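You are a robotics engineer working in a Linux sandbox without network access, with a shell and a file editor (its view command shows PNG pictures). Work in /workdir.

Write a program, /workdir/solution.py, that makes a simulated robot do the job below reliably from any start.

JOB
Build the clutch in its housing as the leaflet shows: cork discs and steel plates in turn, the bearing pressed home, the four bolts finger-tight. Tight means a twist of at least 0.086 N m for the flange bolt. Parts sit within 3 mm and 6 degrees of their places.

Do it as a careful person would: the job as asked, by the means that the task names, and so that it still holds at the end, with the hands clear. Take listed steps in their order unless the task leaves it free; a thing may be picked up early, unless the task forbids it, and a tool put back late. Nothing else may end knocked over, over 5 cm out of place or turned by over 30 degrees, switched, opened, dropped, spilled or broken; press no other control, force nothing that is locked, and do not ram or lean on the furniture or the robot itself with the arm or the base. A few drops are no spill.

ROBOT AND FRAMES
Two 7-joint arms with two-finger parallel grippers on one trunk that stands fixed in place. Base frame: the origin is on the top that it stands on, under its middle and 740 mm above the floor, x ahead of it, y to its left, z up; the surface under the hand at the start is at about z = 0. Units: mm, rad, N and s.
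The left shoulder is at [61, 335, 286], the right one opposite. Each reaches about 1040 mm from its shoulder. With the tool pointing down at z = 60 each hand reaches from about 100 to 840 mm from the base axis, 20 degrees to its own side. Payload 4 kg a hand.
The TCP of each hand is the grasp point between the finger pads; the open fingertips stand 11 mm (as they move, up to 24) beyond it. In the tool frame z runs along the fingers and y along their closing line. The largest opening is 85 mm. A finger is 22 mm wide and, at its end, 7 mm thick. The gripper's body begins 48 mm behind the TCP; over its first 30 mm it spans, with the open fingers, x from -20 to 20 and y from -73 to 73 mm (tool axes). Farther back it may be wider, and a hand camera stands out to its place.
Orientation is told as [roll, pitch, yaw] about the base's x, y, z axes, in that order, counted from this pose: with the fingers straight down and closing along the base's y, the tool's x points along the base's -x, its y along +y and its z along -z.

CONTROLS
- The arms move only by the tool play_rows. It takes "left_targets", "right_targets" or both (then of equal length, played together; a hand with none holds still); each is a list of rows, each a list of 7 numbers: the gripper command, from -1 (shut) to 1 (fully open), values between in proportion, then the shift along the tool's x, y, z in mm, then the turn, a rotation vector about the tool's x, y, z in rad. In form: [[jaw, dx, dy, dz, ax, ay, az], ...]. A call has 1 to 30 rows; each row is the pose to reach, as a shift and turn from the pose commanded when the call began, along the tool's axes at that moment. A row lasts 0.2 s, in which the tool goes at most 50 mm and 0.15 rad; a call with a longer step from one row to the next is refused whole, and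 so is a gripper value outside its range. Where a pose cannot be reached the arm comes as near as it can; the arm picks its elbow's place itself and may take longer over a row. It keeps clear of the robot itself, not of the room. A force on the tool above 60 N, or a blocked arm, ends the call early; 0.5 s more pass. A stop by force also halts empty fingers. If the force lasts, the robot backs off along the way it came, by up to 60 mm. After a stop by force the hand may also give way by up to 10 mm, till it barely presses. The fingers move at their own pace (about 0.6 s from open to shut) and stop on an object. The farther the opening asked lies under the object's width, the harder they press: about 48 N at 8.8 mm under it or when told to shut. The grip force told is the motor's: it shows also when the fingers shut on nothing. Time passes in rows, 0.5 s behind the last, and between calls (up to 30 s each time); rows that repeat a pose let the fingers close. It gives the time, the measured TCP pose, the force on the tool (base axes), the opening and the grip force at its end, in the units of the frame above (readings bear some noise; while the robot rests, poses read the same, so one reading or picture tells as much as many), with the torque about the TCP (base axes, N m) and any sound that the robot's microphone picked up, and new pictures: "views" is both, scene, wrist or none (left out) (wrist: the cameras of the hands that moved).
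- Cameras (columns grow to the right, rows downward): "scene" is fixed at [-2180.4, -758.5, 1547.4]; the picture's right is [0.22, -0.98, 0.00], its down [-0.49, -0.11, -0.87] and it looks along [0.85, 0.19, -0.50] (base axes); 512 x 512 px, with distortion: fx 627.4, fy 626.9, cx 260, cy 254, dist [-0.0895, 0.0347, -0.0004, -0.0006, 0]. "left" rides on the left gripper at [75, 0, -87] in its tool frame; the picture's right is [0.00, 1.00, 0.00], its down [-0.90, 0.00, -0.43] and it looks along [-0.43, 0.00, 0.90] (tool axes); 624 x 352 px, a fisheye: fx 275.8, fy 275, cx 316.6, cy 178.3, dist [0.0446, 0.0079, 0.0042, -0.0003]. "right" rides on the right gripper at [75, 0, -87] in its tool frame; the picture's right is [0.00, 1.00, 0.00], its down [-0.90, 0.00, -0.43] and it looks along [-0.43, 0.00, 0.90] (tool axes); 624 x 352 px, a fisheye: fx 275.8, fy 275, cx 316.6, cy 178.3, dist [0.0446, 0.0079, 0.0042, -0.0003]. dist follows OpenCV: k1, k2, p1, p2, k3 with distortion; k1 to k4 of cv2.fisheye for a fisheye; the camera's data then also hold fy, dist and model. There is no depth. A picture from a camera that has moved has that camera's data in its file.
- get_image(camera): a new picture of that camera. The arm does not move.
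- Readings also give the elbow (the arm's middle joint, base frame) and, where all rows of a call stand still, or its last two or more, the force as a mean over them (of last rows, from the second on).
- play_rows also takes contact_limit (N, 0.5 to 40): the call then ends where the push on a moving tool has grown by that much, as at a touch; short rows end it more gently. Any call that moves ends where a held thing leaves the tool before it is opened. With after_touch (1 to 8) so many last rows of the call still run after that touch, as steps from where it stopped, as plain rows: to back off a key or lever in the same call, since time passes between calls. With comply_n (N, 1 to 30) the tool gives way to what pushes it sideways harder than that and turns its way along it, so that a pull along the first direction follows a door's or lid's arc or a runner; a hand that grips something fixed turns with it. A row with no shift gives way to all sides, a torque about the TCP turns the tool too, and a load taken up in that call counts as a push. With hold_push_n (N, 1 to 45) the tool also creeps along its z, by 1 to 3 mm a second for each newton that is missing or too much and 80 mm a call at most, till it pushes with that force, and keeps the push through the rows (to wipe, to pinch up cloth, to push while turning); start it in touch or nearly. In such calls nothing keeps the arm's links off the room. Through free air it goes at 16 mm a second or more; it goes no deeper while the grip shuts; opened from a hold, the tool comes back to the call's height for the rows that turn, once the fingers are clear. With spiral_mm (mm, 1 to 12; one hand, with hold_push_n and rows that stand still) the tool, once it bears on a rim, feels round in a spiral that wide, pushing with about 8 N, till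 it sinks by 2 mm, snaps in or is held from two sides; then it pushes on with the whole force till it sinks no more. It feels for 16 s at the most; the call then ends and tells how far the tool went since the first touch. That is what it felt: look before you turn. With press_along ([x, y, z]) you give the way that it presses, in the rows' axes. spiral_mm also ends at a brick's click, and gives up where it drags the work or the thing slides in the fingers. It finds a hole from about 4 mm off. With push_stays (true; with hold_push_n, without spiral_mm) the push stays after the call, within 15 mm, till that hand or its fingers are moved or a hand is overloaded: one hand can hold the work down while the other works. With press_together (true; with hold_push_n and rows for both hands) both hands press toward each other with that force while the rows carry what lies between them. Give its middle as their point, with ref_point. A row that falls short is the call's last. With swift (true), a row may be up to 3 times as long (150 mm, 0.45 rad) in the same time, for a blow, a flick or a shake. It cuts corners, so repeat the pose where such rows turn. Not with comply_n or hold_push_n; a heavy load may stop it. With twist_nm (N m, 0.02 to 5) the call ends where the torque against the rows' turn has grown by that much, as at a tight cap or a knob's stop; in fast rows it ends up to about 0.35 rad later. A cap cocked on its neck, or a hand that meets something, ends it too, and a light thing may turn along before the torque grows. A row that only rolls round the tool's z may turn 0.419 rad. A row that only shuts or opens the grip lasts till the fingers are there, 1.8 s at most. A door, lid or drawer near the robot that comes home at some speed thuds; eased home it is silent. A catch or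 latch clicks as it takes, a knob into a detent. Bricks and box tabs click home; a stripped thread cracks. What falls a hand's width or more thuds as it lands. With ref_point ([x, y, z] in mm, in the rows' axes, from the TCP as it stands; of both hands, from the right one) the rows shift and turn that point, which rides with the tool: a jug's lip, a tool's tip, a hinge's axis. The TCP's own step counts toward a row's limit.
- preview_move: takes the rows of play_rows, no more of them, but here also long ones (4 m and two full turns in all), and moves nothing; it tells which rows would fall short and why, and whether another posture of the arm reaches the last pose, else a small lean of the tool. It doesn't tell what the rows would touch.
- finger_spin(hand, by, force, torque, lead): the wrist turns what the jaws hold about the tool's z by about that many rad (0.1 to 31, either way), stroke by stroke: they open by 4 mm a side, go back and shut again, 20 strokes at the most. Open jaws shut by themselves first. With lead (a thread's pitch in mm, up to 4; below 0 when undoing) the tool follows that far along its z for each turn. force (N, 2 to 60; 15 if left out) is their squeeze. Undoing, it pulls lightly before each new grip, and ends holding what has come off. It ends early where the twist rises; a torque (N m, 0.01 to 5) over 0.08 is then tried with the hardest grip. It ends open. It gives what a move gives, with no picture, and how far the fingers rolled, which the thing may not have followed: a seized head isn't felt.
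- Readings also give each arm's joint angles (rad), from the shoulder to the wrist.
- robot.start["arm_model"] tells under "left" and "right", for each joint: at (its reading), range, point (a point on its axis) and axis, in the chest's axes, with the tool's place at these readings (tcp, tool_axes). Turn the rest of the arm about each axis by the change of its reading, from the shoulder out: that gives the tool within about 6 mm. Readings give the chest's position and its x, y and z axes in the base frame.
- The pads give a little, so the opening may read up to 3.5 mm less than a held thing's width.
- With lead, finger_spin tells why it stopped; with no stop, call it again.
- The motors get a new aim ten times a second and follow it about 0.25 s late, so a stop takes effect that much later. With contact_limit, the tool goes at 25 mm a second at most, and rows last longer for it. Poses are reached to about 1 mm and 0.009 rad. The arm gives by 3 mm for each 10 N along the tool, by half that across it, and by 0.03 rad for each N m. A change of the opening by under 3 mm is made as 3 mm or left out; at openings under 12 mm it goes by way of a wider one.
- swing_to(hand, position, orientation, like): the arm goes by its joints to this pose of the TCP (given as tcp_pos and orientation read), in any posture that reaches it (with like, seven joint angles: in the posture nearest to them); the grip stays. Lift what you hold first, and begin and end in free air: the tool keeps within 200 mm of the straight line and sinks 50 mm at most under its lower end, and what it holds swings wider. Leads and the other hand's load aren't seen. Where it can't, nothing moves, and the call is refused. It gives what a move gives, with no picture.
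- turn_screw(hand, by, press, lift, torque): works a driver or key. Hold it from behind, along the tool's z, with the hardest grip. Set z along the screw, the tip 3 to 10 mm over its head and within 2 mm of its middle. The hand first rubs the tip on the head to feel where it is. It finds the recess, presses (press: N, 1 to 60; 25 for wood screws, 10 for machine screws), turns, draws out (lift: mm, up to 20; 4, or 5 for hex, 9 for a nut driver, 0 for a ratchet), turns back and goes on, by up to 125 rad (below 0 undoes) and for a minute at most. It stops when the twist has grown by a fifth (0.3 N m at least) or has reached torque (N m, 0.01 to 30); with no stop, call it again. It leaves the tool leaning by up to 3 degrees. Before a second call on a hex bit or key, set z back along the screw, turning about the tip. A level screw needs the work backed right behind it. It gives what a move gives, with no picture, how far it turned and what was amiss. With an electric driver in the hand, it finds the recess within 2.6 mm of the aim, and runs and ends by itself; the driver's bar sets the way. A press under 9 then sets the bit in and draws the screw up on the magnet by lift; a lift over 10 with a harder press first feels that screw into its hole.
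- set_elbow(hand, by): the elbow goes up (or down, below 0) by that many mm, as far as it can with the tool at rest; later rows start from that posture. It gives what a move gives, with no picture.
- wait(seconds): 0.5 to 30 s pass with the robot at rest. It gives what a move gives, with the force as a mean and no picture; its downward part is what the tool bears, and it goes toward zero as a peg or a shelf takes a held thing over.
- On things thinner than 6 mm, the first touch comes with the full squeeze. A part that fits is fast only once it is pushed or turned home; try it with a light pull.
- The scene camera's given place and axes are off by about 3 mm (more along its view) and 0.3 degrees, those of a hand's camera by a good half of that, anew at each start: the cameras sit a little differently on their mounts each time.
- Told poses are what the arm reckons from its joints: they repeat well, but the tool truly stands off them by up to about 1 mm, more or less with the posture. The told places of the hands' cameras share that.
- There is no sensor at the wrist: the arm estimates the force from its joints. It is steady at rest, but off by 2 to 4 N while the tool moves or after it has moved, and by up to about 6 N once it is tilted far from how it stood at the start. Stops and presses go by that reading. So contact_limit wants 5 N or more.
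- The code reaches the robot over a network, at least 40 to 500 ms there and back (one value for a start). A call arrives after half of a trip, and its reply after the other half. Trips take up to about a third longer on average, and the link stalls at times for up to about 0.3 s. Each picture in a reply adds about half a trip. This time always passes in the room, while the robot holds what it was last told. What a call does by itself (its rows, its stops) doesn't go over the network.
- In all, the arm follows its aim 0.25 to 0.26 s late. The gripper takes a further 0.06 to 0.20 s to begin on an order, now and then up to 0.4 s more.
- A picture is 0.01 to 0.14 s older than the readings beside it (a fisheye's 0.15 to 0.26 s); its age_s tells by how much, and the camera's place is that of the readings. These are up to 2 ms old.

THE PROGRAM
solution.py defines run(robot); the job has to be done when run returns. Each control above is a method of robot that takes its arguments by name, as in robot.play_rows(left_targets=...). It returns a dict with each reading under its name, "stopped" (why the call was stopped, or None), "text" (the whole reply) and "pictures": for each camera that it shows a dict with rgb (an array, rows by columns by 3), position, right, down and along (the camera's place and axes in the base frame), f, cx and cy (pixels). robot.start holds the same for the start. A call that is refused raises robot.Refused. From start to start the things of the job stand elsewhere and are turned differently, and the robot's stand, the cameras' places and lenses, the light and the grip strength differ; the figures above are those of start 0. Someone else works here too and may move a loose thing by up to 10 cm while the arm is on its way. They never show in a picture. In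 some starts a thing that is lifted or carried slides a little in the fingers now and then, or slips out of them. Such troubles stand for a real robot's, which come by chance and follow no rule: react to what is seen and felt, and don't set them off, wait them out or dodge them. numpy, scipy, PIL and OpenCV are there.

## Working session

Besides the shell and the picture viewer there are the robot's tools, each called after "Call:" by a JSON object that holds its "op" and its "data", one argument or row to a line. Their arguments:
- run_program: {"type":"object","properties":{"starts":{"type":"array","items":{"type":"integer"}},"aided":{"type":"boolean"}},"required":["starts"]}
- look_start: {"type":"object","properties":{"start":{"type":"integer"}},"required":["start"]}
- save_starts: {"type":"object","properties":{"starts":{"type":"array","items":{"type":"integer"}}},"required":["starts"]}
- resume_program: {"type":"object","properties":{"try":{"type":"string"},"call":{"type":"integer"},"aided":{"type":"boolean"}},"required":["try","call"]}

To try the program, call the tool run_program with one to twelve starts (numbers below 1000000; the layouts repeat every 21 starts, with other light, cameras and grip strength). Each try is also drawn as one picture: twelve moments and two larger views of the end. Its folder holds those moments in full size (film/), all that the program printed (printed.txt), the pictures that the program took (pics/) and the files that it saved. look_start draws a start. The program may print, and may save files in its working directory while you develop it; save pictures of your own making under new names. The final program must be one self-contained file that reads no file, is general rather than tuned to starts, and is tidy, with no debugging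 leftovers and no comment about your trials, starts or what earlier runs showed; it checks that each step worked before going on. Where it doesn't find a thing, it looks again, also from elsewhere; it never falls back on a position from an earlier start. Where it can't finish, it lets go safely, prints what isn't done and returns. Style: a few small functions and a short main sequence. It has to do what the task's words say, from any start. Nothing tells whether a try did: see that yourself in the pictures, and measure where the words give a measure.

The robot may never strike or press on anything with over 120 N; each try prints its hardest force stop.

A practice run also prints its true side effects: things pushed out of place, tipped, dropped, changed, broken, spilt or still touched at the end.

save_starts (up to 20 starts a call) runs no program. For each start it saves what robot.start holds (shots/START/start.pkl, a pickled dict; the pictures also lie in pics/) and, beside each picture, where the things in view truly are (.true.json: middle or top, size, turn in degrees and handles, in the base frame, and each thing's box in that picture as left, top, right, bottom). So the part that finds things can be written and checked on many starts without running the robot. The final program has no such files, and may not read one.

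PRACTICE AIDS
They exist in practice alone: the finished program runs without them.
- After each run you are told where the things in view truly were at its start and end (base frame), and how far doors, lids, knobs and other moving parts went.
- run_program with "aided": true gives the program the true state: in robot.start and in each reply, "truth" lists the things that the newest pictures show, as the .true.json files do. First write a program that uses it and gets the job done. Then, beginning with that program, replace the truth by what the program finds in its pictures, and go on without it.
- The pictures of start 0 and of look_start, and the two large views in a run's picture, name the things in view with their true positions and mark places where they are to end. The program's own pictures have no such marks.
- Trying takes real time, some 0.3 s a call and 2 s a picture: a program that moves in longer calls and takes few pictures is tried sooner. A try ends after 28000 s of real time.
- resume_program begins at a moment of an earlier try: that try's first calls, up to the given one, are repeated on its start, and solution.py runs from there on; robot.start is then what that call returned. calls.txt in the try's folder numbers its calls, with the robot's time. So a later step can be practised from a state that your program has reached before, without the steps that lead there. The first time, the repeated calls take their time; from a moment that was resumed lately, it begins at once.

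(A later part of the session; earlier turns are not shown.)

Call:
{"op": "run_program", "data": {
  "starts": [126,127,128,131,135,144,151,155,174,178,201,202],
  "aided": true
}}

```text
start 126: the program ran to its end; ended at 2063 s after 905 calls; force stops 0; side effects: none; picture: runs/024_start126/film.png
truly, at the start (base frame, mm): thrust washer middle [368.0, 175.0, 18.0], turned -90.0 degrees; clutch centre middle [370.0, -248.0, 27.0], turned -97.0 degrees; cork disc middle [196.0, -85.0, 14.0], turned -78.0 degrees; plain steel plate middle [205.0, -411.0, 13.0], turned -82.0 degrees; cork disc middle [196.0, 65.0, 14.0], turned -60.0 degrees; plain steel plate middle [207.0, -561.0, 13.0], turned -68.0 degrees; cork disc middle [346.0, -85.0, 14.0], turned -42.0 degrees; plain steel plate middle [355.0, -409.0, 13.0], turned -54.0 degrees; cork disc middle [346.0, 65.0, 14.0], turned -24.0 degrees; spring plate middle [93.0, -513.0, 9.0], turned -134.0 degrees; lifter pin middle [198.0, -561.0, 7.0], turned 105.0 degrees; green spring middle [287.0, 243.0, 12.0], turned 49.0 degrees; green spring middle [245.0, 239.0, 12.0], turned 136.0 degrees; green spring middle [81.0, -45.0, 12.0], turned -151.0 degrees; green spring middle [-10.0, 204.0, 12.0], turned -14.0 degrees; release bearing middle [433.0, -705.0, 5.0], turned -156.0 degrees
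truly, at the end (base frame, mm): thrust washer middle [368.0, 175.0, 18.0], turned -90.0 degrees; clutch centre middle [226.0, -250.0, 65.0], turned 89.0 degrees; cork disc middle [196.0, -85.0, 14.0], turned -78.0 degrees; plain steel plate middle [205.0, -411.0, 13.0], turned -82.0 degrees; cork disc middle [196.0, 65.0, 14.0], turned -60.0 degrees; plain steel plate middle [207.0, -561.0, 13.0], turned -68.0 degrees; cork disc middle [346.0, -85.0, 14.0], turned -42.0 degrees; plain steel plate middle [355.0, -409.0, 13.0], turned -54.0 degrees; cork disc middle [346.0, 65.0, 14.0], turned -24.0 degrees; spring plate middle [226.0, -250.0, 69.0], turned 89.0 degrees; lifter pin middle [226.0, -250.0, 80.0], turned -124.0 degrees; green spring middle [209.0, -233.0, 79.0], turned 7.0 degrees; green spring middle [209.0, -267.0, 80.0], turned -126.0 degrees; green spring middle [243.0, -267.0, 79.0], turned -90.0 degrees; green spring middle [243.0, -233.0, 80.0], turned 40.0 degrees; release bearing middle [226.0, -250.0, 75.0], turned -127.0 degrees
Not done: flange bolt, flange bolt.

start 127: the program ran to its end; ended at 641 s after 331 calls; force stops 0; side effects: none; picture: runs/024_start127/film.png
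truly, at the start (base frame, mm): thrust washer middle [418.0, 425.0, 18.0], turned -90.0 degrees; clutch centre middle [435.0, -23.0, 27.0], turned -90.0 degrees; cork disc middle [246.0, 165.0, 14.0], turned -78.0 degrees; plain steel plate middle [244.0, -168.0, 13.0], turned -83.0 degrees; cork disc middle [246.0, 315.0, 14.0], turned -60.0 degrees; plain steel plate middle [243.0, -318.0, 13.0], turned -69.0 degrees; cork disc middle [396.0, 165.0, 14.0], turned -42.0 degrees; plain steel plate middle [394.0, -169.0, 13.0], turned -55.0 degrees; cork disc middle [396.0, 315.0, 14.0], turned -24.0 degrees; spring plate middle [137.0, -152.0, 9.0], turned 92.0 degrees; lifter pin middle [252.0, -182.0, 7.0], turned 44.0 degrees; green spring middle [212.0, 513.0, 12.0], turned 142.0 degrees; green spring middle [501.0, 287.0, 12.0], turned 88.0 degrees; green spring middle [585.0, 388.0, 12.0], turned -111.0 degrees; green spring middle [351.0, 496.0, 12.0], turned -172.0 degrees; release bearing middle [540.0, -216.0, 5.0], turned 41.0 degrees
truly, at the end (base frame, mm): thrust washer middle [418.0, 425.0, 18.0], turned -90.0 degrees; clutch centre middle [276.0, 0.0, 65.0], turned -90.0 degrees; cork disc middle [246.0, 165.0, 14.0], turned -78.0 degrees; plain steel plate middle [244.0, -168.0, 13.0], turned -83.0 degrees; cork disc middle [246.0, 315.0, 14.0], turned -60.0 degrees; plain steel plate middle [243.0, -318.0, 13.0], turned -69.0 degrees; cork disc middle [396.0, 165.0, 14.0], turned -42.0 degrees; plain steel plate middle [394.0, -169.0, 13.0], turned -55.0 degrees; cork disc middle [396.0, 315.0, 14.0], turned -24.0 degrees; spring plate middle [276.0, 1.0, 69.0], turned 90.0 degrees; lifter pin middle [252.0, -182.0, 7.0], turned 44.0 degrees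; green spring middle [212.0, 513.0, 12.0], turned 142.0 degrees; green spring middle [501.0, 287.0, 12.0], turned 88.0 degrees; green spring middle [585.0, 388.0, 12.0], turned -111.0 degrees; green spring middle [351.0, 496.0, 12.0], turned -172.0 degrees; release bearing middle [276.0, 1.0, 75.0], turned 101.0 degrees
Not done: lifter pin, spring, spring, spring, spring, flange bolt, flange bolt, flange bolt, flange bolt.

start 128: the program ran to its end; ended at 777 s after 425 calls; force stops 0; side effects: none; picture: runs/024_start128/film.png
truly, at the start (base frame, mm): thrust washer middle [411.0, 132.0, 18.0], turned -93.0 degrees; clutch centre middle [413.0, -302.0, 27.0], turned -90.0 degrees; cork disc middle [246.0, -135.0, 14.0], turned -78.0 degrees; plain steel plate middle [248.0, -460.0, 13.0], turned -80.0 degrees; cork disc middle [246.0, 15.0, 14.0], turned -60.0 degrees; plain steel plate middle [254.0, -610.0, 13.0], turned -66.0 degrees; cork disc middle [396.0, -135.0, 14.0], turned -42.0 degrees; plain steel plate middle [397.0, -454.0, 13.0], turned -52.0 degrees; cork disc middle [396.0, 15.0, 14.0], turned -24.0 degrees; spring plate middle [167.0, -494.0, 17.0], turned -87.0 degrees; lifter pin middle [309.0, -637.0, 10.0], turned 27.0 degrees; green spring middle [411.0, 225.0, 12.0], turned -125.0 degrees; green spring middle [339.0, 204.0, 12.0], turned -108.0 degrees; green spring middle [581.0, -49.0, 12.0], turned -64.0 degrees; green spring middle [50.0, 201.0, 12.0], turned -53.0 degrees; release bearing middle [474.0, -625.0, 5.0], turned 64.0 degrees
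truly, at the end (base frame, mm): thrust washer middle [411.0, 132.0, 18.0], turned -93.0 degrees; clutch centre middle [276.0, -300.0, 65.0], turned -91.0 degrees; cork disc middle [246.0, -135.0, 14.0], turned -78.0 degrees; plain steel plate middle [248.0, -460.0, 13.0], turned -80.0 degrees; cork disc middle [246.0, 15.0, 14.0], turned -60.0 degrees; plain steel plate middle [254.0, -610.0, 13.0], turned -66.0 degrees; cork disc middle [396.0, -135.0, 14.0], turned -42.0 degrees; plain steel plate middle [397.0, -454.0, 13.0], turned -52.0 degrees; cork disc middle [396.0, 15.0, 14.0], turned -24.0 degrees; spring plate middle [276.0, -300.0, 69.0], turned -91.0 degrees; lifter pin middle [309.0, -637.0, 10.0], turned 27.0 degrees; green spring middle [411.0, 225.0, 12.0], turned -125.0 degrees; green spring middle [339.0, 204.0, 12.0], turned -108.0 degrees; green spring middle [581.0, -49.0, 12.0], turned -64.0 degrees; green spring middle [50.0, 201.0, 12.0], turned -53.0 degrees; release bearing middle [276.0, -300.0, 75.0], turned 37.0 degrees
Not done: lifter pin, spring, spring, spring, spring, flange bolt, flange bolt, flange bolt, flange bolt.

start 131: the program ran to its end; ended at 2015 s after 933 calls; force stops 0; side effects: none; picture: runs/024_start131/film.png
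truly, at the start (base frame, mm): thrust washer middle [390.0, 541.0, 18.0], turned -96.0 degrees; clutch centre middle [468.0, 86.0, 27.0], turned 84.0 degrees; cork disc middle [246.0, 265.0, 14.0], turned -78.0 degrees; plain steel plate middle [246.0, -65.0, 13.0], turned -83.0 degrees; cork disc middle [246.0, 415.0, 14.0], turned -60.0 degrees; plain steel plate middle [246.0, -215.0, 13.0], turned -69.0 degrees; cork disc middle [396.0, 265.0, 14.0], turned -42.0 degrees; plain steel plate middle [396.0, -65.0, 13.0], turned -55.0 degrees; cork disc middle [396.0, 415.0, 14.0], turned -24.0 degrees; spring plate middle [374.0, -76.0, 23.0], turned -108.0 degrees; lifter pin middle [274.0, -101.0, 23.0], turned -53.0 degrees; green spring middle [295.0, 555.0, 20.0], turned -174.0 degrees; green spring middle [126.0, 558.0, 12.0], turned 1.0 degrees; green spring middle [535.0, 361.0, 12.0], turned -102.0 degrees; green spring middle [203.0, 656.0, 12.0], turned -152.0 degrees; release bearing middle [514.0, -264.0, 5.0], turned -163.0 degrees
truly, at the end (base frame, mm): thrust washer middle [390.0, 541.0, 18.0], turned -96.0 degrees; clutch centre middle [276.0, 100.0, 65.0], turned 88.0 degrees; cork disc middle [246.0, 265.0, 14.0], turned -78.0 degrees; plain steel plate middle [246.0, -65.0, 13.0], turned -83.0 degrees; cork disc middle [246.0, 415.0, 14.0], turned -60.0 degrees; plain steel plate middle [246.0, -215.0, 13.0], turned -69.0 degrees; cork disc middle [396.0, 265.0, 14.0], turned -42.0 degrees; plain steel plate middle [396.0, -65.0, 13.0], turned -55.0 degrees; cork disc middle [396.0, 415.0, 14.0], turned -24.0 degrees; spring plate middle [276.0, 100.0, 69.0], turned -91.0 degrees; lifter pin middle [276.0, 100.0, 80.0], turned 4.0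 degrees; green spring middle [292.0, 82.0, 80.0], turned 44.0 degrees; green spring middle [258.0, 84.0, 79.0], turned -161.0 degrees; green spring middle [259.0, 117.0, 79.0], turned -170.0 degrees; green spring middle [294.0, 117.0, 79.0], turned 106.0 degrees; release bearing middle [276.0, 100.0, 75.0], turned -72.0 degrees
Not done: flange bolt, flange bolt.

start 135: the program ran to its end; ended at 2308 s after 866 calls; force stops 0; side effects: none; picture: runs/024_start135/film.png
truly, at the start (base frame, mm): thrust washer middle [400.0, 149.0, 18.0], turned -87.0 degrees; clutch centre middle [427.0, -314.0, 27.0], turned -72.0 degrees; cork disc middle [246.0, -135.0, 14.0], turned -78.0 degrees; plain steel plate middle [253.0, -466.0, 13.0], turned -86.0 degrees; cork disc middle [246.0, 15.0, 14.0], turned -60.0 degrees; plain steel plate middle [245.0, -615.0, 13.0], turned -72.0 degrees; cork disc middle [396.0, -135.0, 14.0], turned -42.0 degrees; plain steel plate middle [403.0, -474.0, 13.0], turned -58.0 degrees; cork disc middle [396.0, 15.0, 14.0], turned -24.0 degrees; spring plate middle [277.0, -482.0, 23.0], turned 133.0 degrees; lifter pin middle [312.0, -753.0, 9.0], turned 81.0 degrees; green spring middle [532.0, 96.0, 12.0], turned -144.0 degrees; green spring middle [173.0, 229.0, 12.0], turned -126.0 degrees; green spring middle [535.0, 16.0, 12.0], turned -75.0 degrees; green spring middle [62.0, 93.0, 12.0], turned 10.0 degrees; release bearing middle [490.0, -588.0, 5.0], turned -70.0 degrees
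truly, at the end (base frame, mm): clutch centre middle [276.0, -300.0, 65.0], turned -92.0 degrees; cork disc middle [246.0, -135.0, 14.0], turned -78.0 degrees; plain steel plate middle [253.0, -466.0, 13.0], turned -86.0 degrees; cork disc middle [246.0, 15.0, 14.0], turned -60.0 degrees; plain steel plate middle [245.0, -615.0, 13.0], turned -72.0 degrees; cork disc middle [396.0, -135.0, 14.0], turned -42.0 degrees; plain steel plate middle [403.0, -474.0, 13.0], turned -58.0 degrees; cork disc middle [396.0, 15.0, 14.0], turned -24.0 degrees; spring plate middle [276.0, -300.0, 69.0], turned 89.0 degrees; lifter pin middle [276.0, -300.0, 80.0], turned 51.0 degrees; green spring middle [260.0, -283.0, 79.0], turned -73.0 degrees; green spring middle [294.0, -284.0, 79.0], turned 170.0 degrees; green spring middle [292.0, -317.0, 80.0], turned -126.0 degrees; green spring middle [259.0, -317.0, 79.0], turned -70.0 degrees; release bearing middle [276.0, -300.0, 75.0], turned -128.0 degrees; flange bolt middle [140.0, -846.0, 10.0], turned 131.0 degrees
Not done: flange bolt, flange bolt.

start 144: the program ran to its end; ended at 1613 s after 884 calls; force stops 0; side effects: none; picture: runs/024_start144/film.png
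truly, at the start (base frame, mm): thrust washer middle [424.0, 278.0, 18.0], turned -93.0 degrees; clutch centre middle [391.0, -152.0, 27.0], turned 174.0 degrees; cork disc middle [196.0, 15.0, 14.0], turned -78.0 degrees; plain steel plate middle [196.0, -315.0, 13.0], turned -83.0 degrees; cork disc middle [196.0, 165.0, 14.0], turned -60.0 degrees; plain steel plate middle [196.0, -465.0, 13.0], turned -69.0 degrees; cork disc middle [346.0, 15.0, 14.0], turned -42.0 degrees; plain steel plate middle [345.0, -315.0, 13.0], turned -55.0 degrees; cork disc middle [346.0, 165.0, 14.0], turned -24.0 degrees; spring plate middle [419.0, -336.0, 18.0], turned -134.0 degrees; lifter pin middle [496.0, -546.0, 9.0], turned -89.0 degrees; green spring middle [383.0, 382.0, 12.0], turned -162.0 degrees; green spring middle [227.0, 413.0, 12.0], turned -95.0 degrees; green spring middle [199.0, 354.0, 12.0], turned 117.0 degrees; release bearing middle [93.0, -409.0, 5.0], turned -4.0 degrees; flange bolt middle [215.0, -637.0, 10.0], turned 152.0 degrees
truly, at the end (base frame, mm): thrust washer middle [424.0, 278.0, 18.0], turned -93.0 degrees; clutch centre middle [226.0, -150.0, 65.0], turned -180.0 degrees; cork disc middle [196.0, 15.0, 14.0], turned -78.0 degrees; plain steel plate middle [196.0, -315.0, 13.0], turned -83.0 degrees; cork disc middle [196.0, 165.0, 14.0], turned -60.0 degrees; plain steel plate middle [196.0, -465.0, 13.0], turned -69.0 degrees; cork disc middle [346.0, 15.0, 14.0], turned -42.0 degrees; plain steel plate middle [345.0, -315.0, 13.0], turned -55.0 degrees; cork disc middle [346.0, 165.0, 14.0], turned -24.0 degrees; spring plate middle [226.0, -150.0, 69.0], turned -90.0 degrees; lifter pin middle [226.0, -150.0, 80.0], turned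 -56.0 degrees; green spring middle [243.0, -167.0, 80.0], turned 100.0 degrees; green spring middle [209.0, -133.0, 79.0], turned -38.0 degrees; green spring middle [208.0, -167.0, 80.0], turned 171.0 degrees; release bearing middle [226.0, -150.0, 75.0], turned -143.0 degrees; flange bolt middle [215.0, -637.0, 10.0], turned 152.0 degrees
Not done: flange bolt, flange bolt, flange bolt.

start 151: the program ran to its end; ended at 232 s after 153 calls; force stops 0; side effects: none; picture: runs/024_start151/film.png
truly, at the start (base frame, mm): thrust washer middle [418.0, 525.0, 18.0], turned -90.0 degrees; clutch centre middle [453.0, 90.0, 27.0], turned -77.0 degrees; cork disc middle [246.0, 265.0, 14.0], turned -78.0 degrees; plain steel plate middle [246.0, -65.0, 13.0], turned -83.0 degrees; cork disc middle [246.0, 415.0, 14.0], turned -60.0 degrees; plain steel plate middle [246.0, -215.0, 13.0], turned -69.0 degrees; cork disc middle [396.0, 265.0, 14.0], turned -42.0 degrees; plain steel plate middle [396.0, -65.0, 13.0], turned -55.0 degrees; cork disc middle [396.0, 415.0, 14.0], turned -24.0 degrees; spring plate middle [397.0, -87.0, 23.0], turned 100.0 degrees; lifter pin middle [291.0, -422.0, 9.0], turned 14.0 degrees; green spring middle [520.0, 584.0, 12.0], turned -69.0 degrees; green spring middle [370.0, 626.0, 12.0], turned 30.0 degrees; green spring middle [82.0, 427.0, 12.0], turned 32.0 degrees; green spring middle [127.0, 405.0, 12.0], turned 150.0 degrees; release bearing middle [496.0, -199.0, 5.0], turned 145.0 degrees
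truly, at the end (base frame, mm): thrust washer middle [539.0, -103.0, 2.0], turned 179.0 degrees; clutch centre middle [453.0, 90.0, 27.0], turned -77.0 degrees; cork disc middle [246.0, 265.0, 14.0], turned -78.0 degrees; plain steel plate middle [246.0, -65.0, 13.0], turned -83.0 degrees; cork disc middle [246.0, 415.0, 14.0], turned -60.0 degrees; plain steel plate middle [246.0, -215.0, 13.0], turned -69.0 degrees; cork disc middle [396.0, 265.0, 14.0], turned -42.0 degrees; plain steel plate middle [396.0, -65.0, 13.0], turned -55.0 degrees; cork disc middle [396.0, 415.0, 14.0], turned -24.0 degrees; spring plate middle [397.0, -87.0, 23.0], turned 100.0 degrees; lifter pin middle [291.0, -422.0, 9.0], turned 14.0 degrees; release bearing middle [496.0, -199.0, 5.0], turned 145.0 degrees; flange bolt middle [171.0, -416.0, 10.0], turned -5.0 degrees; flange bolt middle [13.0, -100.0, 10.0], turned 9.0 degrees; flange bolt middle [577.0, -290.0, 10.0], turned 72.0 degrees; flange bolt middle [559.0, -391.0, 10.0], turned -50.0 degrees
Not done: thrust washer, clutch centre, cork disc, steel plate, cork disc, steel plate.

start 155: the program ran to its end; ended at 247 s after 154 calls; force stops 0; side effects: none; picture: runs/024_start155/film.png
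truly, at the start (base frame, mm): thrust washer middle [399.0, 230.0, 18.0], turned -92.0 degrees; clutch centre middle [422.0, -208.0, 27.0], turned -76.0 degrees; cork disc middle [246.0, -35.0, 14.0], turned -78.0 degrees; plain steel plate middle [250.0, -365.0, 13.0], turned -86.0 degrees; cork disc middle [246.0, 115.0, 14.0], turned -60.0 degrees; plain steel plate middle [241.0, -515.0, 13.0], turned -72.0 degrees; cork disc middle [396.0, -35.0, 14.0], turned -42.0 degrees; plain steel plate middle [399.0, -373.0, 13.0], turned -58.0 degrees; cork disc middle [396.0, 115.0, 14.0], turned -24.0 degrees; spring plate middle [435.0, -485.0, 20.0], turned -101.0 degrees; lifter pin middle [518.0, -326.0, 9.0], turned 66.0 degrees; green spring middle [316.0, 364.0, 12.0], turned 125.0 degrees; green spring middle [339.0, 322.0, 12.0], turned -43.0 degrees; green spring middle [77.0, 90.0, 12.0], turned 14.0 degrees; green spring middle [460.0, 232.0, 8.0], turned 88.0 degrees; release bearing middle [508.0, -383.0, 5.0], turned -8.0 degrees
truly, at the end (base frame, mm): thrust washer middle [541.0, 99.0, 2.0], turned -58.0 degrees; clutch centre middle [422.0, -208.0, 27.0], turned -76.0 degrees; cork disc middle [246.0, -35.0, 14.0], turned -78.0 degrees; plain steel plate middle [250.0, -365.0, 13.0], turned -86.0 degrees; cork disc middle [246.0, 115.0, 14.0], turned -60.0 degrees; plain steel plate middle [241.0, -515.0, 13.0], turned -72.0 degrees; cork disc middle [396.0, -35.0, 14.0], turned -42.0 degrees; plain steel plate middle [399.0, -373.0, 13.0], turned -58.0 degrees; cork disc middle [396.0, 115.0, 14.0], turned -24.0 degrees; spring plate middle [435.0, -485.0, 20.0], turned -101.0 degrees; lifter pin middle [518.0, -326.0, 9.0], turned 66.0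 degrees; green spring middle [316.0, 364.0, 12.0], turned 125.0 degrees; green spring middle [339.0, 322.0, 12.0], turned -43.0 degrees; green spring middle [77.0, 90.0, 12.0], turned 14.0 degrees; green spring middle [460.0, 232.0, 8.0], turned 88.0 degrees; release bearing middle [508.0, -383.0, 5.0], turned -8.0 degrees
Not done: thrust washer, clutch centre, cork disc, steel plate, cork disc, steel plate.

start 174: the program ran to its end; ended at 758 s after 405 calls; force stops 0; side effects: none; picture: runs/024_start174/film.png
truly, at the start (base frame, mm): thrust washer middle [418.0, 325.0, 18.0], turned -90.0 degrees; clutch centre middle [424.0, -112.0, 27.0], turned -81.0 degrees; cork disc middle [246.0, 65.0, 14.0], turned -78.0 degrees; plain steel plate middle [245.0, -266.0, 13.0], turned -86.0 degrees; cork disc middle [246.0, 215.0, 14.0], turned -60.0 degrees; plain steel plate middle [238.0, -416.0, 13.0], turned -72.0 degrees; cork disc middle [396.0, 65.0, 14.0], turned -42.0 degrees; plain steel plate middle [395.0, -274.0, 13.0], turned -58.0 degrees; cork disc middle [396.0, 215.0, 14.0], turned -24.0 degrees; spring plate middle [336.0, -392.0, 22.0], turned 112.0 degrees; lifter pin middle [252.0, -329.0, 9.0], turned -150.0 degrees; green spring middle [148.0, 390.0, 12.0], turned 50.0 degrees; green spring middle [409.0, 401.0, 12.0], turned -80.0 degrees; green spring middle [87.0, 250.0, 12.0], turned 156.0 degrees; green spring middle [611.0, 152.0, 12.0], turned -125.0 degrees; release bearing middle [513.0, -555.0, 5.0], turned 115.0 degrees
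truly, at the end (base frame, mm): clutch centre middle [276.0, -100.0, 65.0], turned -89.0 degrees; cork disc middle [246.0, 65.0, 14.0], turned -78.0 degrees; plain steel plate middle [246.0, -262.0, 13.0], turned -86.0 degrees; cork disc middle [246.0, 215.0, 14.0], turned -60.0 degrees; plain steel plate middle [237.0, -416.0, 13.0], turned -72.0 degrees; cork disc middle [276.0, -100.0, 44.0], turned 45.0 degrees; plain steel plate middle [395.0, -274.0, 13.0], turned -58.0 degrees; cork disc middle [396.0, 215.0, 14.0], turned -24.0 degrees; spring plate middle [75.0, -154.0, 9.0], turned 30.0 degrees; lifter pin middle [252.0, -329.0, 9.0], turned -150.0 degrees; release bearing middle [513.0, -555.0, 5.0], turned 115.0 degrees; flange bolt middle [97.0, -630.0, 10.0], turned -150.0 degrees; flange bolt middle [394.0, -584.0, 10.0], turned 5.0 degrees; flange bolt middle [497.0, -391.0, 10.0], turned 123.0 degrees; flange bolt middle [405.0, -685.0, 10.0], turned -118.0 degrees; plate rest middle [316.0, -343.0, 6.0], turned -93.0 degrees
Not done: steel plate, cork disc, steel plate, cork disc, steel plate, cork disc, spring plate, bearing, lifter pin.

start 178: the program ran to its end; ended at 2023 s after 1260 calls; force stops 0; side effects: none; picture: runs/024_start178/film.png
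truly, at the start (base frame, mm): thrust washer middle [504.0, 147.0, 18.0], turned -90.0 degrees; clutch centre middle [444.0, -309.0, 27.0], turned -76.0 degrees; cork disc middle [246.0, -135.0, 14.0], turned -78.0 degrees; plain steel plate middle [234.0, -463.0, 13.0], turned -87.0 degrees; cork disc middle [246.0, 15.0, 14.0], turned -60.0 degrees; plain steel plate middle [224.0, -612.0, 13.0], turned -73.0 degrees; cork disc middle [396.0, -135.0, 14.0], turned -42.0 degrees; plain steel plate middle [383.0, -473.0, 13.0], turned -59.0 degrees; cork disc middle [396.0, 15.0, 14.0], turned -24.0 degrees; spring plate middle [404.0, -613.0, 21.0], turned 99.0 degrees; lifter pin middle [295.0, -413.0, 15.0], turned 138.0 degrees; green spring middle [135.0, 79.0, 12.0], turned 64.0 degrees; green spring middle [204.0, 206.0, 12.0], turned -82.0 degrees; green spring middle [573.0, -71.0, 12.0], turned 146.0 degrees; green spring middle [61.0, 95.0, 12.0], turned 32.0 degrees; release bearing middle [484.0, -424.0, 5.0], turned -79.0 degrees
truly, at the end (base frame, mm): clutch centre middle [276.0, -300.0, 65.0], turned -90.0 degrees; cork disc middle [276.0, -301.0, 59.0], turned -90.0 degrees; spring plate middle [276.0, -301.0, 70.0], turned -180.0 degrees; lifter pin middle [276.0, -301.0, 81.0], turned 30.0 degrees; green spring middle [135.0, 79.0, 12.0], turned 64.0 degrees; green spring middle [204.0, 206.0, 12.0], turned -82.0 degrees; green spring middle [573.0, -71.0, 12.0], turned 146.0 degrees; green spring middle [61.0, 95.0, 12.0], turned 32.0 degrees; release bearing middle [276.0, -301.0, 76.0], turned -113.0 degrees; flange bolt middle [347.0, -819.0, 10.0], turned 156.0 degrees; flange bolt middle [31.0, -495.0, 10.0], turned 57.0 degrees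; flange bolt middle [118.0, -496.0, 10.0], turned -4.0 degrees; flange bolt middle [100.0, -753.0, 10.0], turned 7.0 degrees; plate rest middle [303.0, -541.0, 6.0], turned -94.0 degrees; disc rest middle [321.0, -62.0, 6.0], turned -90.0 degrees; bolt board middle [306.0, -725.0, 10.0], turned 0.0 degrees
The clutch is built.

start 201: the program ran to its end; ended at 368 s after 193 calls; force stops 0; side effects: none; picture: runs/024_start201/film.png
truly, at the start (base frame, mm): thrust washer middle [418.0, 325.0, 18.0], turned -90.0 degrees; clutch centre middle [452.0, -103.0, 27.0], turned -82.0 degrees; cork disc middle [246.0, 65.0, 14.0], turned -78.0 degrees; plain steel plate middle [252.0, -257.0, 13.0], turned -84.0 degrees; cork disc middle [246.0, 215.0, 14.0], turned -60.0 degrees; plain steel plate middle [250.0, -407.0, 13.0], turned -70.0 degrees; cork disc middle [396.0, 65.0, 14.0], turned -42.0 degrees; plain steel plate middle [402.0, -258.0, 13.0], turned -56.0 degrees; cork disc middle [396.0, 215.0, 14.0], turned -24.0 degrees; spring plate middle [278.0, -300.0, 23.0], turned 161.0 degrees; lifter pin middle [532.0, -346.0, 9.0], turned -21.0 degrees; green spring middle [474.0, 373.0, 12.0], turned -178.0 degrees; green spring middle [311.0, 431.0, 12.0], turned 76.0 degrees; green spring middle [509.0, 252.0, 12.0], turned -82.0 degrees; green spring middle [322.0, 485.0, 12.0], turned 124.0 degrees; release bearing middle [532.0, -449.0, 5.0], turned -129.0 degrees
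truly, at the end (base frame, mm): thrust washer middle [253.0, -121.0, 36.0], turned 116.0 degrees; clutch centre middle [452.0, -103.0, 27.0], turned -82.0 degrees; cork disc middle [246.0, 65.0, 14.0], turned -78.0 degrees; plain steel plate middle [252.0, -257.0, 13.0], turned -84.0 degrees; cork disc middle [246.0, 215.0, 14.0], turned -60.0 degrees; plain steel plate middle [250.0, -407.0, 13.0], turned -70.0 degrees; cork disc middle [396.0, 65.0, 14.0], turned -42.0 degrees; plain steel plate middle [402.0, -258.0, 13.0], turned -56.0 degrees; cork disc middle [396.0, 215.0, 14.0], turned -24.0 degrees; spring plate middle [94.0, -120.0, 9.0], turned 150.0 degrees; lifter pin middle [532.0, -346.0, 9.0], turned -21.0 degrees; green spring middle [474.0, 373.0, 12.0], turned -178.0 degrees; green spring middle [311.0, 431.0, 12.0], turned 76.0 degrees; green spring middle [509.0, 252.0, 12.0], turned -82.0 degrees; green spring middle [322.0, 485.0, 12.0], turned 124.0 degrees; release bearing middle [532.0, -449.0, 5.0], turned -129.0 degrees
Not done: thrust washer, clutch centre, cork disc, steel plate, cork disc, steel plate, cork disc, steel plate, cork disc, spring plate, bearing, lifter pin.

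start 202: the program ran to its end; ended at 1015 s after 620 calls; force stops 0; side effects: none; picture: runs/024_start202/film.png
truly, at the start (base frame, mm): thrust washer middle [418.0, 425.0, 18.0], turned -90.0 degrees; clutch centre middle [484.0, 0.0, 27.0], turned -81.0 degrees; cork disc middle [246.0, 165.0, 14.0], turned -78.0 degrees; plain steel plate middle [271.0, -163.0, 13.0], turned -84.0 degrees; cork disc middle [246.0, 315.0, 14.0], turned -60.0 degrees; plain steel plate middle [269.0, -313.0, 13.0], turned -70.0 degrees; cork disc middle [396.0, 165.0, 14.0], turned -42.0 degrees; plain steel plate middle [421.0, -165.0, 13.0], turned -56.0 degrees; cork disc middle [396.0, 315.0, 14.0], turned -24.0 degrees; spring plate middle [292.0, -225.0, 23.0], turned -55.0 degrees; lifter pin middle [570.0, -250.0, 9.0], turned 70.0 degrees; green spring middle [262.0, 480.0, 12.0], turned 19.0 degrees; green spring middle [226.0, 541.0, 12.0], turned 88.0 degrees; green spring middle [180.0, 469.0, 12.0], turned -68.0 degrees; green spring middle [515.0, 269.0, 12.0], turned -133.0 degrees; release bearing middle [540.0, -441.0, 5.0], turned -6.0 degrees
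truly, at the end (base frame, mm): thrust washer middle [266.0, -15.0, 51.0], turned -171.0 degrees; clutch centre middle [484.0, 0.0, 27.0], turned -81.0 degrees; cork disc middle [246.0, 165.0, 14.0], turned -78.0 degrees; plain steel plate middle [271.0, -163.0, 13.0], turned -84.0 degrees; cork disc middle [246.0, 315.0, 14.0], turned -60.0 degrees; plain steel plate middle [269.0, -313.0, 13.0], turned -70.0 degrees; cork disc middle [396.0, 165.0, 14.0], turned -42.0 degrees; plain steel plate middle [421.0, -165.0, 13.0], turned -56.0 degrees; cork disc middle [396.0, 315.0, 14.0], turned -24.0 degrees; spring plate middle [97.0, 192.0, 9.0], turned -31.0 degrees; lifter pin middle [570.0, -250.0, 9.0], turned 70.0 degrees; green spring middle [262.0, 480.0, 12.0], turned 19.0 degrees; green spring middle [226.0, 541.0, 12.0], turned 88.0 degrees; green spring middle [180.0, 469.0, 12.0], turned -68.0 degrees; green spring middle [515.0, 269.0, 12.0], turned -133.0 degrees; release bearing middle [540.0, -441.0, 5.0], turned -6.0 degrees
Not done: thrust washer, clutch centre, cork disc, steel plate, cork disc, steel plate, cork disc, steel plate, cork disc, spring plate, bearing, lifter pin.
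```

```bash
cd /workdir; for r in 126 144; do echo "## $r"; awk '/=== build flange/{f=1} f' runs/024_start$r/log.txt | grep -vE 'clutch v|load v|PRINT|picked' | sed -E 's/ +/ /g; s/flange //g; s/; the commanded pose is now the measured one//; s/\[ /[/g' | cut -c1-170 | head -42; done
```

```text
## 126
[1154] === build bolt 84 built 8 cpu 123
[1175] recognise bolt [82. -766. 19.] [120, 121, 122] bolt [75.7 -764.5 10.2] lean 106.4 yaw 73.5 s0.78 TRUE [302.0, -730.0, 10.0] yaw 151.0 tilt 107 2.8s
[1175] plan right w12 o24 tip-0.4 tilt16u>tilt90 end[208.7 -233. 85.3] c3.3 0.5s
[1236] let go at bolt [208.5 -233.5 97.7] lean 0.0 yaw -90.0 s0.00 F [-3.7 -0.2 -1.8]
[1267] seat v 127 bolt [208.7 -233.4 93.7] lean 0.2 yaw 90.2 s0.84 0.1s
[1267] HOME
[1267] FALSE HOME? 99
[1267] === tighten
[1467] ! left the twist at the wrist rose to the torque asked for [] p [209.6 -232.6 120.5] F [0.6 0.6 -1.3] w 18.9
[1478] ! left the twist at the wrist rose to the torque asked for [] p [210.9 -232.4 120.7] F [0.8 -0.7 1. ] w 18.9
[1480] tighten done
[1480] === build bolt 84 built 9 cpu 133
[1505] recognise bolt [300. -722. 19.] [129, 130, 131] bolt [301.2 -730.9 10.2] lean 106.4 yaw -30.0 s0.72 TRUE [302.0, -730.0, 10.0] yaw 151.0 tilt 107 4.3s
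[1505] plan right w19 o31 tip1.0 tilt31>tilt75u end[243.5 -266.1 83.3] c5.0 0.6s
[1563] ! right stopped in row 5 (right hand): the force on the tool changed by as much as was asked; the commanded pose now lies on the row's line, as far along as the to
[1568] ! right stopped in row 3 (right hand): it sank and bears again, or is held from two sides ['the right tool went since the first touch: [1.2, -1.3, -8.0]'] p [258.1
[1568] let go at bolt [243.3 -266.7 94.9] lean 1.9 yaw 137.6 s0.00 F [-4.3 0.1 1.8]
[1585] seat v 136 bolt [243.6 -267.1 94.1] lean 0.2 yaw 90.9 s0.87 TRUE [244.0, -267.0, 96.0] yaw -38.0 tilt 0 0.1s
[1585] HOME
[1585] === tighten
[1794] ! left the twist at the wrist rose to the torque asked for [] p [241.3 -267.1 121. ] F [2. 1.6 -0.6] w 20.7
[1805] ! left the twist at the wrist rose to the torque asked for [] p [240.6 -267. 121. ] F [-0.5 -0.1 -1.9] w 18.9
[1807] tighten done
[1807] === build bolt 84 built 10 cpu 143
[1833] recognise bolt [250. -722. 19.] [138, 139, 140] bolt [245.3 -725.4 10.2] lean 106.4 yaw -150.4 s0.77 TRUE [243.0, -267.0, 89.0] yaw -176.0 tilt 0 4.7s
[1833] plan None 1.2s
[1833] set aside bolt [245.3 -725.4 10.2] lean 106.4 yaw -150.4 s0.77
[1833] plan right w23.8 o35.8 tip1.0 tilt16>tilt16 end[468.3 127.9 13.1] c2.3 0.4s
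[1833] plan right w12 o24 tip-0.4 tilt16u>tilt90 end[209.6 -266.9 83.3] c3.4 0.5s
[1878] let go at bolt [474.3 118.1 13.2] lean 106.4 yaw 119.4 s0.00 F [-4.5 0.2 4.1]
[1882] put down [468. 128. 13.]
[1882] === build bolt 84 built 10 cpu 152
[1897] recognise bolt [474. 118. 14.] [142, 143, 144] bolt [479.1 119.4 10.2] lean 106.4 yaw 112.3 s0.57 4.4s
[1897] plan right w12 o24 tip-0.4 tilt16u>tilt90 end[209.6 -266.9 83.3] c3.1 1.0s
[1923] TROUBLE in pick_up the fingers missed the bolt
[1926] === build bolt 84 built 10 cpu 158
[1942] recognise bolt [479. 119. 10.] [146, 147, 148] bolt [486.7 125.4 10.2] lean 106.4 yaw 100.4 s0.57 4.5s
[1942] plan right w12 o24 tip-0.4 tilt16u>tilt90 end[209.6 -266.9 83.3] c3.0 1.1s
[1963] TROUBLE in pick_up the fingers missed the bolt
[1966] === build bolt 84 built 10 cpu 164
[1981] recognise bolt [487. 125. 10.] [150, 151, 152] bolt [490.9 137.3 10.2] lean 106.4 yaw 135.6 s0.53 4.6s
[1981] plan right w12 o24 tip-0.5 tilt16u>tilt90 end[209.6 -266.9 83.3] c2.9 0.8s
## 144
[987] === build bolt 84 built 8 cpu 108
[1007] recognise bolt [22. -650. 19.] [118, 119, 120] bolt [18.8 -652.8 10.2] lean 106.4 yaw 22.6 s0.76 TRUE [18.0, -653.0, 10.0] yaw -156.0 tilt 107 2.7s
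[1007] plan right w12 o24 tip-0.4 tilt16u>tilt90 end[208.1 -133.1 86.7] c3.5 0.5s
[1031] TROUBLE in put_in the right arm has no clear way
[1040] let go at bolt [18.8 -652.8 10.3] lean 106.4 yaw -157.1 s0.00 F [-0.2 -0.1 -0.8]
[1042] put down [29. -648. 14.]
[1044] === build bolt 84 built 8 cpu 114
[1057] recognise bolt [19. -653. 14.] [122, 123, 124] bolt [15.1 -648.1 10.2] lean 106.4 yaw 32.1 s0.64 TRUE [15.0, -648.0, 10.0] yaw 155.0 tilt 112 2.8s
[1057] plan right w12 o24 tip-0.4 tilt16u>tilt90 end[208.1 -133.1 86.7] c3.8 0.4s
[1079] TROUBLE in put_in the right arm has no clear way
[1080] ! right stopped in row 3 (right hand): the held thing left the tool [] p [-3.8 -660.3 103. ] F [-0.2 0.3 -1.1] w 0.0
[1080] TROUBLE in put_down the right arm was stopped: stopped in row 3 (right hand): the held thing left the tool
[1080] FREE right False bolt [14.5 -649. 87.2] lean 106.3 yaw -148.3 s0.00
[1081] === build bolt 84 built 8 cpu 118
[1098] recognise bolt [15. -649. 14.] [126, 127, 128] bolt [-2.2 -661.9 11.9] lean 180.0 yaw -86.1 s0.84 TRUE [-2.0, -662.0, 12.0] yaw -137.0 tilt 180 2.9s
[1098] plan None 0.1s
[1098] set aside bolt [-2.2 -661.9 11.9] lean 180.0 yaw -86.1 s0.84
[1098] plan right w19 o31 tip-0.3 tilt15u>tilt59 end[426.1 -90.3 13. ] c4.1 0.3s
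[1098] plan right w12 o24 tip-0.5 tilt16>tilt90u end[208.1 -133.1 86.7] c4.5 0.8s
[1145] let go at bolt [435.9 -95.8 11.7] lean 106.3 yaw -30.5 s0.00 F [0. -0.6 3.3]
[1148] put down [426. -90. 13.]
[1148] === build bolt 84 built 8 cpu 123
[1166] recognise bolt [436. -96. 14.] [130, 131, 132] bolt [435.6 -94.7 10.2] lean 106.4 yaw 148.7 s0.67 2.8s
[1166] plan right w12 o24 tip-0.4 tilt16>tilt90u end[208.1 -133.1 86.7] c3.5 0.5s
[1200] let go at bolt [208.7 -133. 98.9] lean 0.2 yaw 136.6 s0.00 F [2.1 2.3 -1. ]
[1216] seat v 137 bolt [209.1 -132.7 95.6] lean 0.1 yaw 89.1 s0.80 0.1s
[1216] HOME
[1216] FALSE HOME? 99
[1216] === tighten
[1430] ! right the twist at the wrist rose to the torque asked for [] p [209. -132.4 119.2] F [-0.4 0.9 0. ] w 20.9
[1441] ! right the twist at the wrist rose to the torque asked for [] p [209.3 -132.6 119. ] F [-0.2 1.3 -0.2] w 18.6
[1442] tighten done
[1442] === build bolt 84 built 9 cpu 130
[1459] recognise bolt [456. -704. 19.] [139, 140, 141] bolt [457.1 -704.2 10.2] lean 106.4 yaw 147.7 s0.74 TRUE [215.0, -637.0, 10.0] yaw 152.0 tilt 112 4.5s
[1459] plan right w12 o24 tip-0.4 tilt16u>tilt90 end[242.9 -166.1 83.7] c2.9 0.3s
[1480] TROUBLE in put_in the right arm has no clear way
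[1486] let go at bolt [457.1 -704.6 10.5] lean 106.5 yaw -30.7 s0.00 F [0. 1.2 0.8]
[1488] put down [447. -698. 14.]
[1491] === build bolt 84 built 9 cpu 136
[1503] recognise bolt [457. -705. 14.] [143, 144, 145] bolt [461.3 -699.4 10.2] lean 106.4 yaw 143.7 s0.51 TRUE [215.0, -637.0, 10.0] yaw 152.0 tilt 112 4.4s
[1503] plan right w12 o24 tip-0.4 tilt16u>tilt90 end[242.9 -166.1 83.7] c2.9 0.4s
[1524] TROUBLE in pick_up the fingers missed the bolt
```

```bash
cd /workdir; for r in 131 135; do echo "## $r"; awk '/=== build flange/{f=1} f' runs/024_start$r/log.txt | grep -E 'recognise|plan r|plan l|TROUBLE|HOME|tighten d|let go|first touch' | sed -E 's/ +/ /g; s/flange //g; s/; the commanded pose is now the measured one//; s/\[ /[/g; s/TRUE.*//; s/stopped in row.*since//' | cut -c1-130 | head -40; done; for r in 127 128; do echo "## $r";  awk '/=== build lifter/{f=1} f' runs/024_start$r/log.txt | grep -vE 'clutch v|load v|PRINT|picked|===' | sed -E 's/ +/ /g; s/lifter //g;s/\[ /[/g' | cut -c1-150 | head -8; done
```

```text
## 131
[815] recognise bolt [132. -44. 19.] [114, 115, 116] bolt [128.9 -42.5 10.2] lean 106.4 yaw -56.0 s0.70 
[815] plan left w19 o31 tip1.4 tilt14u>tilt14u end[433.7 81.9 13.1] c3.2 0.8s
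[815] plan left w12 o24 tip-0.4 tilt16u>tilt90 end[293.4 117.8 83.8] c3.4 0.5s
[851] let go at bolt [428.1 72. 10.3] lean 106.4 yaw 60.0 s0.00 F [0.5 -0.5 0.3]
[868] recognise bolt [428. 72. 14.] [118, 119, 120] bolt [423.2 71.1 10.2] lean 106.4 yaw 69.0 s0.74 2.7s
[868] plan left w12 o24 tip-0.4 tilt16u>tilt90 end[293.4 117.8 83.8] c3.3 0.5s
[892] TROUBLE in pick_up the fingers missed the bolt
[907] recognise bolt [423. 71. 10.] [122, 123, 124] bolt [423.1 71.7 10.2] lean 106.4 yaw 68.7 s0.60 2.7s
[907] plan left w12 o24 tip-0.4 tilt16u>tilt90 end[293.4 117.8 83.8] c3.4 0.5s
[923] TROUBLE in pick_up the fingers missed the bolt
[938] recognise bolt [423. 72. 10.] [126, 127, 128] bolt [424.6 72.2 10.2] lean 106.4 yaw 69.8 s0.65 2.7s
[938] plan right w12 o24 tip-0.4 tilt16u>tilt90 end[293.4 117.8 83.8] c3.9 0.7s
[992] let go at bolt [294.2 116.2 95.7] lean 0.6 yaw -67.4 s0.00 F [5.8 -4.8 5. ]
[1008] HOME
[1008] FALSE HOME? 99
[1213] tighten done
[1241] recognise bolt [204. -426. 19.] [135, 136, 137] bolt [204.8 -424.7 10.2] lean 106.4 yaw 7.7 s0.63 
[1241] plan right w23.8 o35.8 tip0.3 tilt34u>tilt34u end[473.7 151.9 13. ] c4.6 0.2s
[1241] plan right w12 o24 tip-0.5 tilt16>tilt90u end[260. 83.4 84.8] c4.1 1.3s
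[1284] let go at bolt [468.1 141.7 11.1] lean 106.4 yaw -119.8 s0.00 F [2.6 -2.2 2.6]
[1300] recognise bolt [468. 142. 14.] [139, 140, 141] bolt [462.4 142.8 10.2] lean 106.4 yaw 72.1 s0.62 
[1300] plan right w12 o24 tip-0.4 tilt16u>tilt90 end[260. 83.4 83.8] c3.1 0.6s
[1350] let go at bolt [260.5 82. 96. ] lean 0.0 yaw -44.7 s0.00 F [3.4 -6.7 5.4]
[1368] HOME
[1368] FALSE HOME? 99
[1580] tighten done
[1606] recognise bolt [138. -272. 19.] [148, 149, 150] None 5.6s
[1623] recognise bolt [480. -318. 19.] [151, 152, 153] bolt [486.8 -316.4 10.2] lean 106.4 yaw 79.4 s0.64 4.1s
[1623] plan right w12 o24 tip-0.4 tilt16u>tilt90 end[259.5 117.3 86.8] c3.7 0.5s
[1682] let go at bolt [258.9 116.9 98.7] lean 0.0 yaw -44.4 s0.00 F [3. -4.2 1.5]
[1699] HOME
[1699] FALSE HOME? 34.4
[1910] TROUBLE in tighten the bolt is not tight
[1946] TROUBLE in tighten the bolt is not tight
[1980] TROUBLE in tighten the bolt is not tight
[2015] TROUBLE in tighten the bolt is not tight
## 135
[1150] recognise bolt [388. -792. 19.] [118, 119, 120] bolt [387.5 -791.9 10.2] lean 106.4 yaw 136.9 s0.66 
[1150] plan right w12 o24 tip-0.4 tilt16u>tilt90 end[292.7 -283. 83.7] c3.2 0.4s
[1220] ! right  the first touch: [-1.1, 3.5, -8.1]'] p [284.1 -259.4 112.2] F [-3.6 1.5 -1.8] w 12.2
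[1220] let go at bolt [292.4 -279.7 97.2] lean 2.6 yaw 112.3 s0.00 F [-3.6 1.5 -1.8]
[1241] HOME
[1241] FALSE HOME? 589.8
[1462] tighten done
[1484] recognise bolt [546. -686. 19.] [127, 128, 129] bolt [555.1 -693.8 10.2] lean 106.4 yaw -46.3 s0.71 
[1484] plan right w12 o24 tip-0.4 tilt16>tilt90u end[258.9 -317. 83.7] c3.0 0.6s
[1530] let go at bolt [258.2 -317.2 95.2] lean 0.2 yaw 89.3 s0.00 F [-2.4 -1.1 -0.3]
[1554] HOME
[1554] FALSE HOME? 549.0
[1782] tighten done
[1816] recognise bolt [92. -410. 19.] [136, 137, 138] bolt [81.3 -410.7 10.2] lean 106.4 yaw -168.2 s0.54 
[1816] plan right w23.8 o35.8 tip0.3 tilt47>tilt47 end[110.1 -41.7 13.1] c5.1 0.2s
[1816] plan left w12 o24 tip-0.4 tilt16u>tilt90 end[258.7 -283.1 83.7] c3.9 0.7s
[1886] let go at bolt [119.5 -36. 13.5] lean 106.2 yaw -151.0 s0.00 F [-0.3 -1. 0. ]
[1927] recognise bolt [119. -36. 14.] [140, 141, 142] bolt [123. -39.8 10.2] lean 106.4 yaw -140.0 s0.65 5.3s
[1927] plan left w12 o24 tip-0.4 tilt16u>tilt90 end[258.7 -283.1 83.7] c3.1 1.0s
[1989] ! left  the first touch: [-0.4, 1.9, -6.7]'] p [267.1 -259.8 113. ] F [3.3 3. 1.6] w 11.5
[1989] let go at bolt [258.8 -280.7 97.1] lean 0.7 yaw 68.0 s0.00 F [3.3 3. 1.6]
[2009] HOME
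[2009] FALSE HOME? 99
[2223] TROUBLE in tighten the bolt is not tight
[2255] TROUBLE in tighten the bolt is not tight
[2281] TROUBLE in tighten the bolt is not tight
[2308] TROUBLE in tighten the bolt is not tight
## 127
[511] recognise pin [254. -178. 15.] [65, 66, 67] pin [251.4 -181.8 6.5] lean 68.0 yaw 105.1 s0.63 TRUE [252.0, -182.0, 7.0] yaw 44.0 tilt 67 3.9s
[511] plan None 0.9s
[511] set aside pin [251.4 -181.8 6.5] lean 68.0 yaw 105.1 s0.63
[511] plan None 0.4s
[511] plan None 0.4s
[511] plan None 0.4s
[511] plan None 0.4s
[511] plan None 0.4s
## 128
[636] recognise pin [308. -634. 15.] [75, 76, 77] pin [310.2 -634.6 6.5] lean 68.0 yaw -112.0 s0.52 TRUE [309.0, -637.0, 10.0] yaw 27.0 tilt 135 3.8s
[636] plan None 1.0s
[636] set aside pin [310.2 -634.6 6.5] lean 68.0 yaw -112.0 s0.52
[636] plan None 0.3s
[636] plan None 0.3s
[636] plan None 0.3s
[636] plan None 0.3s
[636] plan None 0.3s
```

```bash
cd /workdir; ./lg 024_start131 1699 1950 '' 14; grep -n . runs/024_start131/calls.txt | awk -F'[ :]' 'NR>0' | sed -n '1,3p'; grep -c . runs/024_start131/calls.txt; grep finger_spin runs/024_start131/calls.txt | cut -c1-150 | sed -n '1,16p'; ./lg 024_start151 100 999 'recog|plan|TROU' 8;  ./lg 024_start174 560 999 'recog|plan|TROU|DROP' 12
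```

```text
[1699] clutch v 158 [-0.1 0. 0.5] [0. -0.1 -1. ]
[1699] seat v 158 bolt [259.2 117.9 96.2] lean 0.4 yaw -0.1 s0.85 TRUE [293.0, 117.0, 89.0] yaw 172.0 tilt 0 0.2s
[1699] HOME
[1699] FALSE HOME? 34.4
[1699] === tighten
[1710] clutch v 159 [-0.2 0.2 0.4] [-0.1 0. -1. ]
[1897] ! right the twist at the wrist rose to the torque asked for [] p [260.9 117.2 123.2] F [1.3 -2.9 -0.1] w 18.9
[1909] ! right the twist at the wrist rose to the torque asked for [] p [262.5 117.1 123.1] F [-0.3 -2.7 -0.5] w 18.9
[1910] TROUBLE in tighten the bolt is not tight
[1910] PRINT Trying again: the bolt is not tight
[1910] === tighten
[1917] clutch v 160 [-0.3 0.1 0.3] [-0. 0. -1.3]
[1934] ! right the twist at the wrist rose to the torque asked for [] p [260.7 119.2 123.2] F [0.5 -2.6 0. ] w 20.0
[1944] ! right the twist at the wrist rose to the torque asked for [] p [260.7 119.1 123.1] F [1.1 0.7 -0.3] w 18.9
...
1:1 7.8 s swing_to
2:2 17.5 s swing_to
3:3 18.5 s play_rows
928
717 1079.9 s finger_spin
718 1148.6 s finger_spin
719 1201.0 s finger_spin
720 1211.8 s finger_spin
814 1448.0 s finger_spin
815 1517.3 s finger_spin
816 1568.0 s finger_spin
817 1579.2 s finger_spin
890 1775.2 s finger_spin
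891 1844.5 s finger_spin
892 1897.2 s finger_spin
893 1908.7 s finger_spin
902 1933.5 s finger_spin
903 1944.5 s finger_spin
914 1967.8 s finger_spin
915 1978.9 s finger_spin
[115] recognise centre [450. 88. 9.] [19, 20, 21] centre [452.6 90.7 27. ] lean 0.0 yaw 12.4 s0.86 TRUE [453.0, 90.0, 27.0] yaw -77.0 tilt 0 5.9s
[144] recognise washer [418. 524. 16.] [22, 23, 24] washer [417.5 525.5 17.7] lean 0.0 yaw -88.6 s0.68 TRUE [418.0, 525.0, 18.0] yaw -90.0 tilt 0 0.8s
[144] plan left w40 o52 tip13.7 tilt0>tilt0 end[540. -104. 3.] c0.8 0.3s
[144] plan left w40 o52 tip-0.5 tilt0>tilt0 end[275.9 100.9 35.4] c1.1 0.1s
[186] recognise washer [540. -104. 14.] [26, 27, 28] washer [539.8 -102.9 2. ] lean 0.0 yaw -90.0 s0.77 TRUE [539.0, -103.0, 2.0] yaw 179.0 tilt 0 0.9s
[186] plan None 0.1s
[186] plan None 0.1s
[186] plan None 0.1s
...
[628] recognise steel plate [246. -266. 14.] [69, 70, 71] steel plate [246.7 -265.8 13. ] lean 0.0 yaw 4.1 s0.76 TRUE [245.0, -266.0, 13.0] yaw -86.0 tilt 0 2.4s
[628] plan None 3.2s
[628] plan None 2.5s
[628] plan None 2.8s
[628] plan None 2.0s
[628] plan None 2.0s
[628] plan None 0.9s
[628] plan None 1.0s
[628] TROUBLE in set_aside no grasp was found for the steel plate
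[661] recognise steel plate [247. -266. 13.] [72, 73, 74] steel plate [246.4 -265.9 13. ] lean 0.0 yaw 4.1 s0.80 TRUE [245.0, -266.0, 13.0] yaw -86.0 tilt 0 3.0s
[661] plan None 3.4s
[661] plan None 2.0s
...
```

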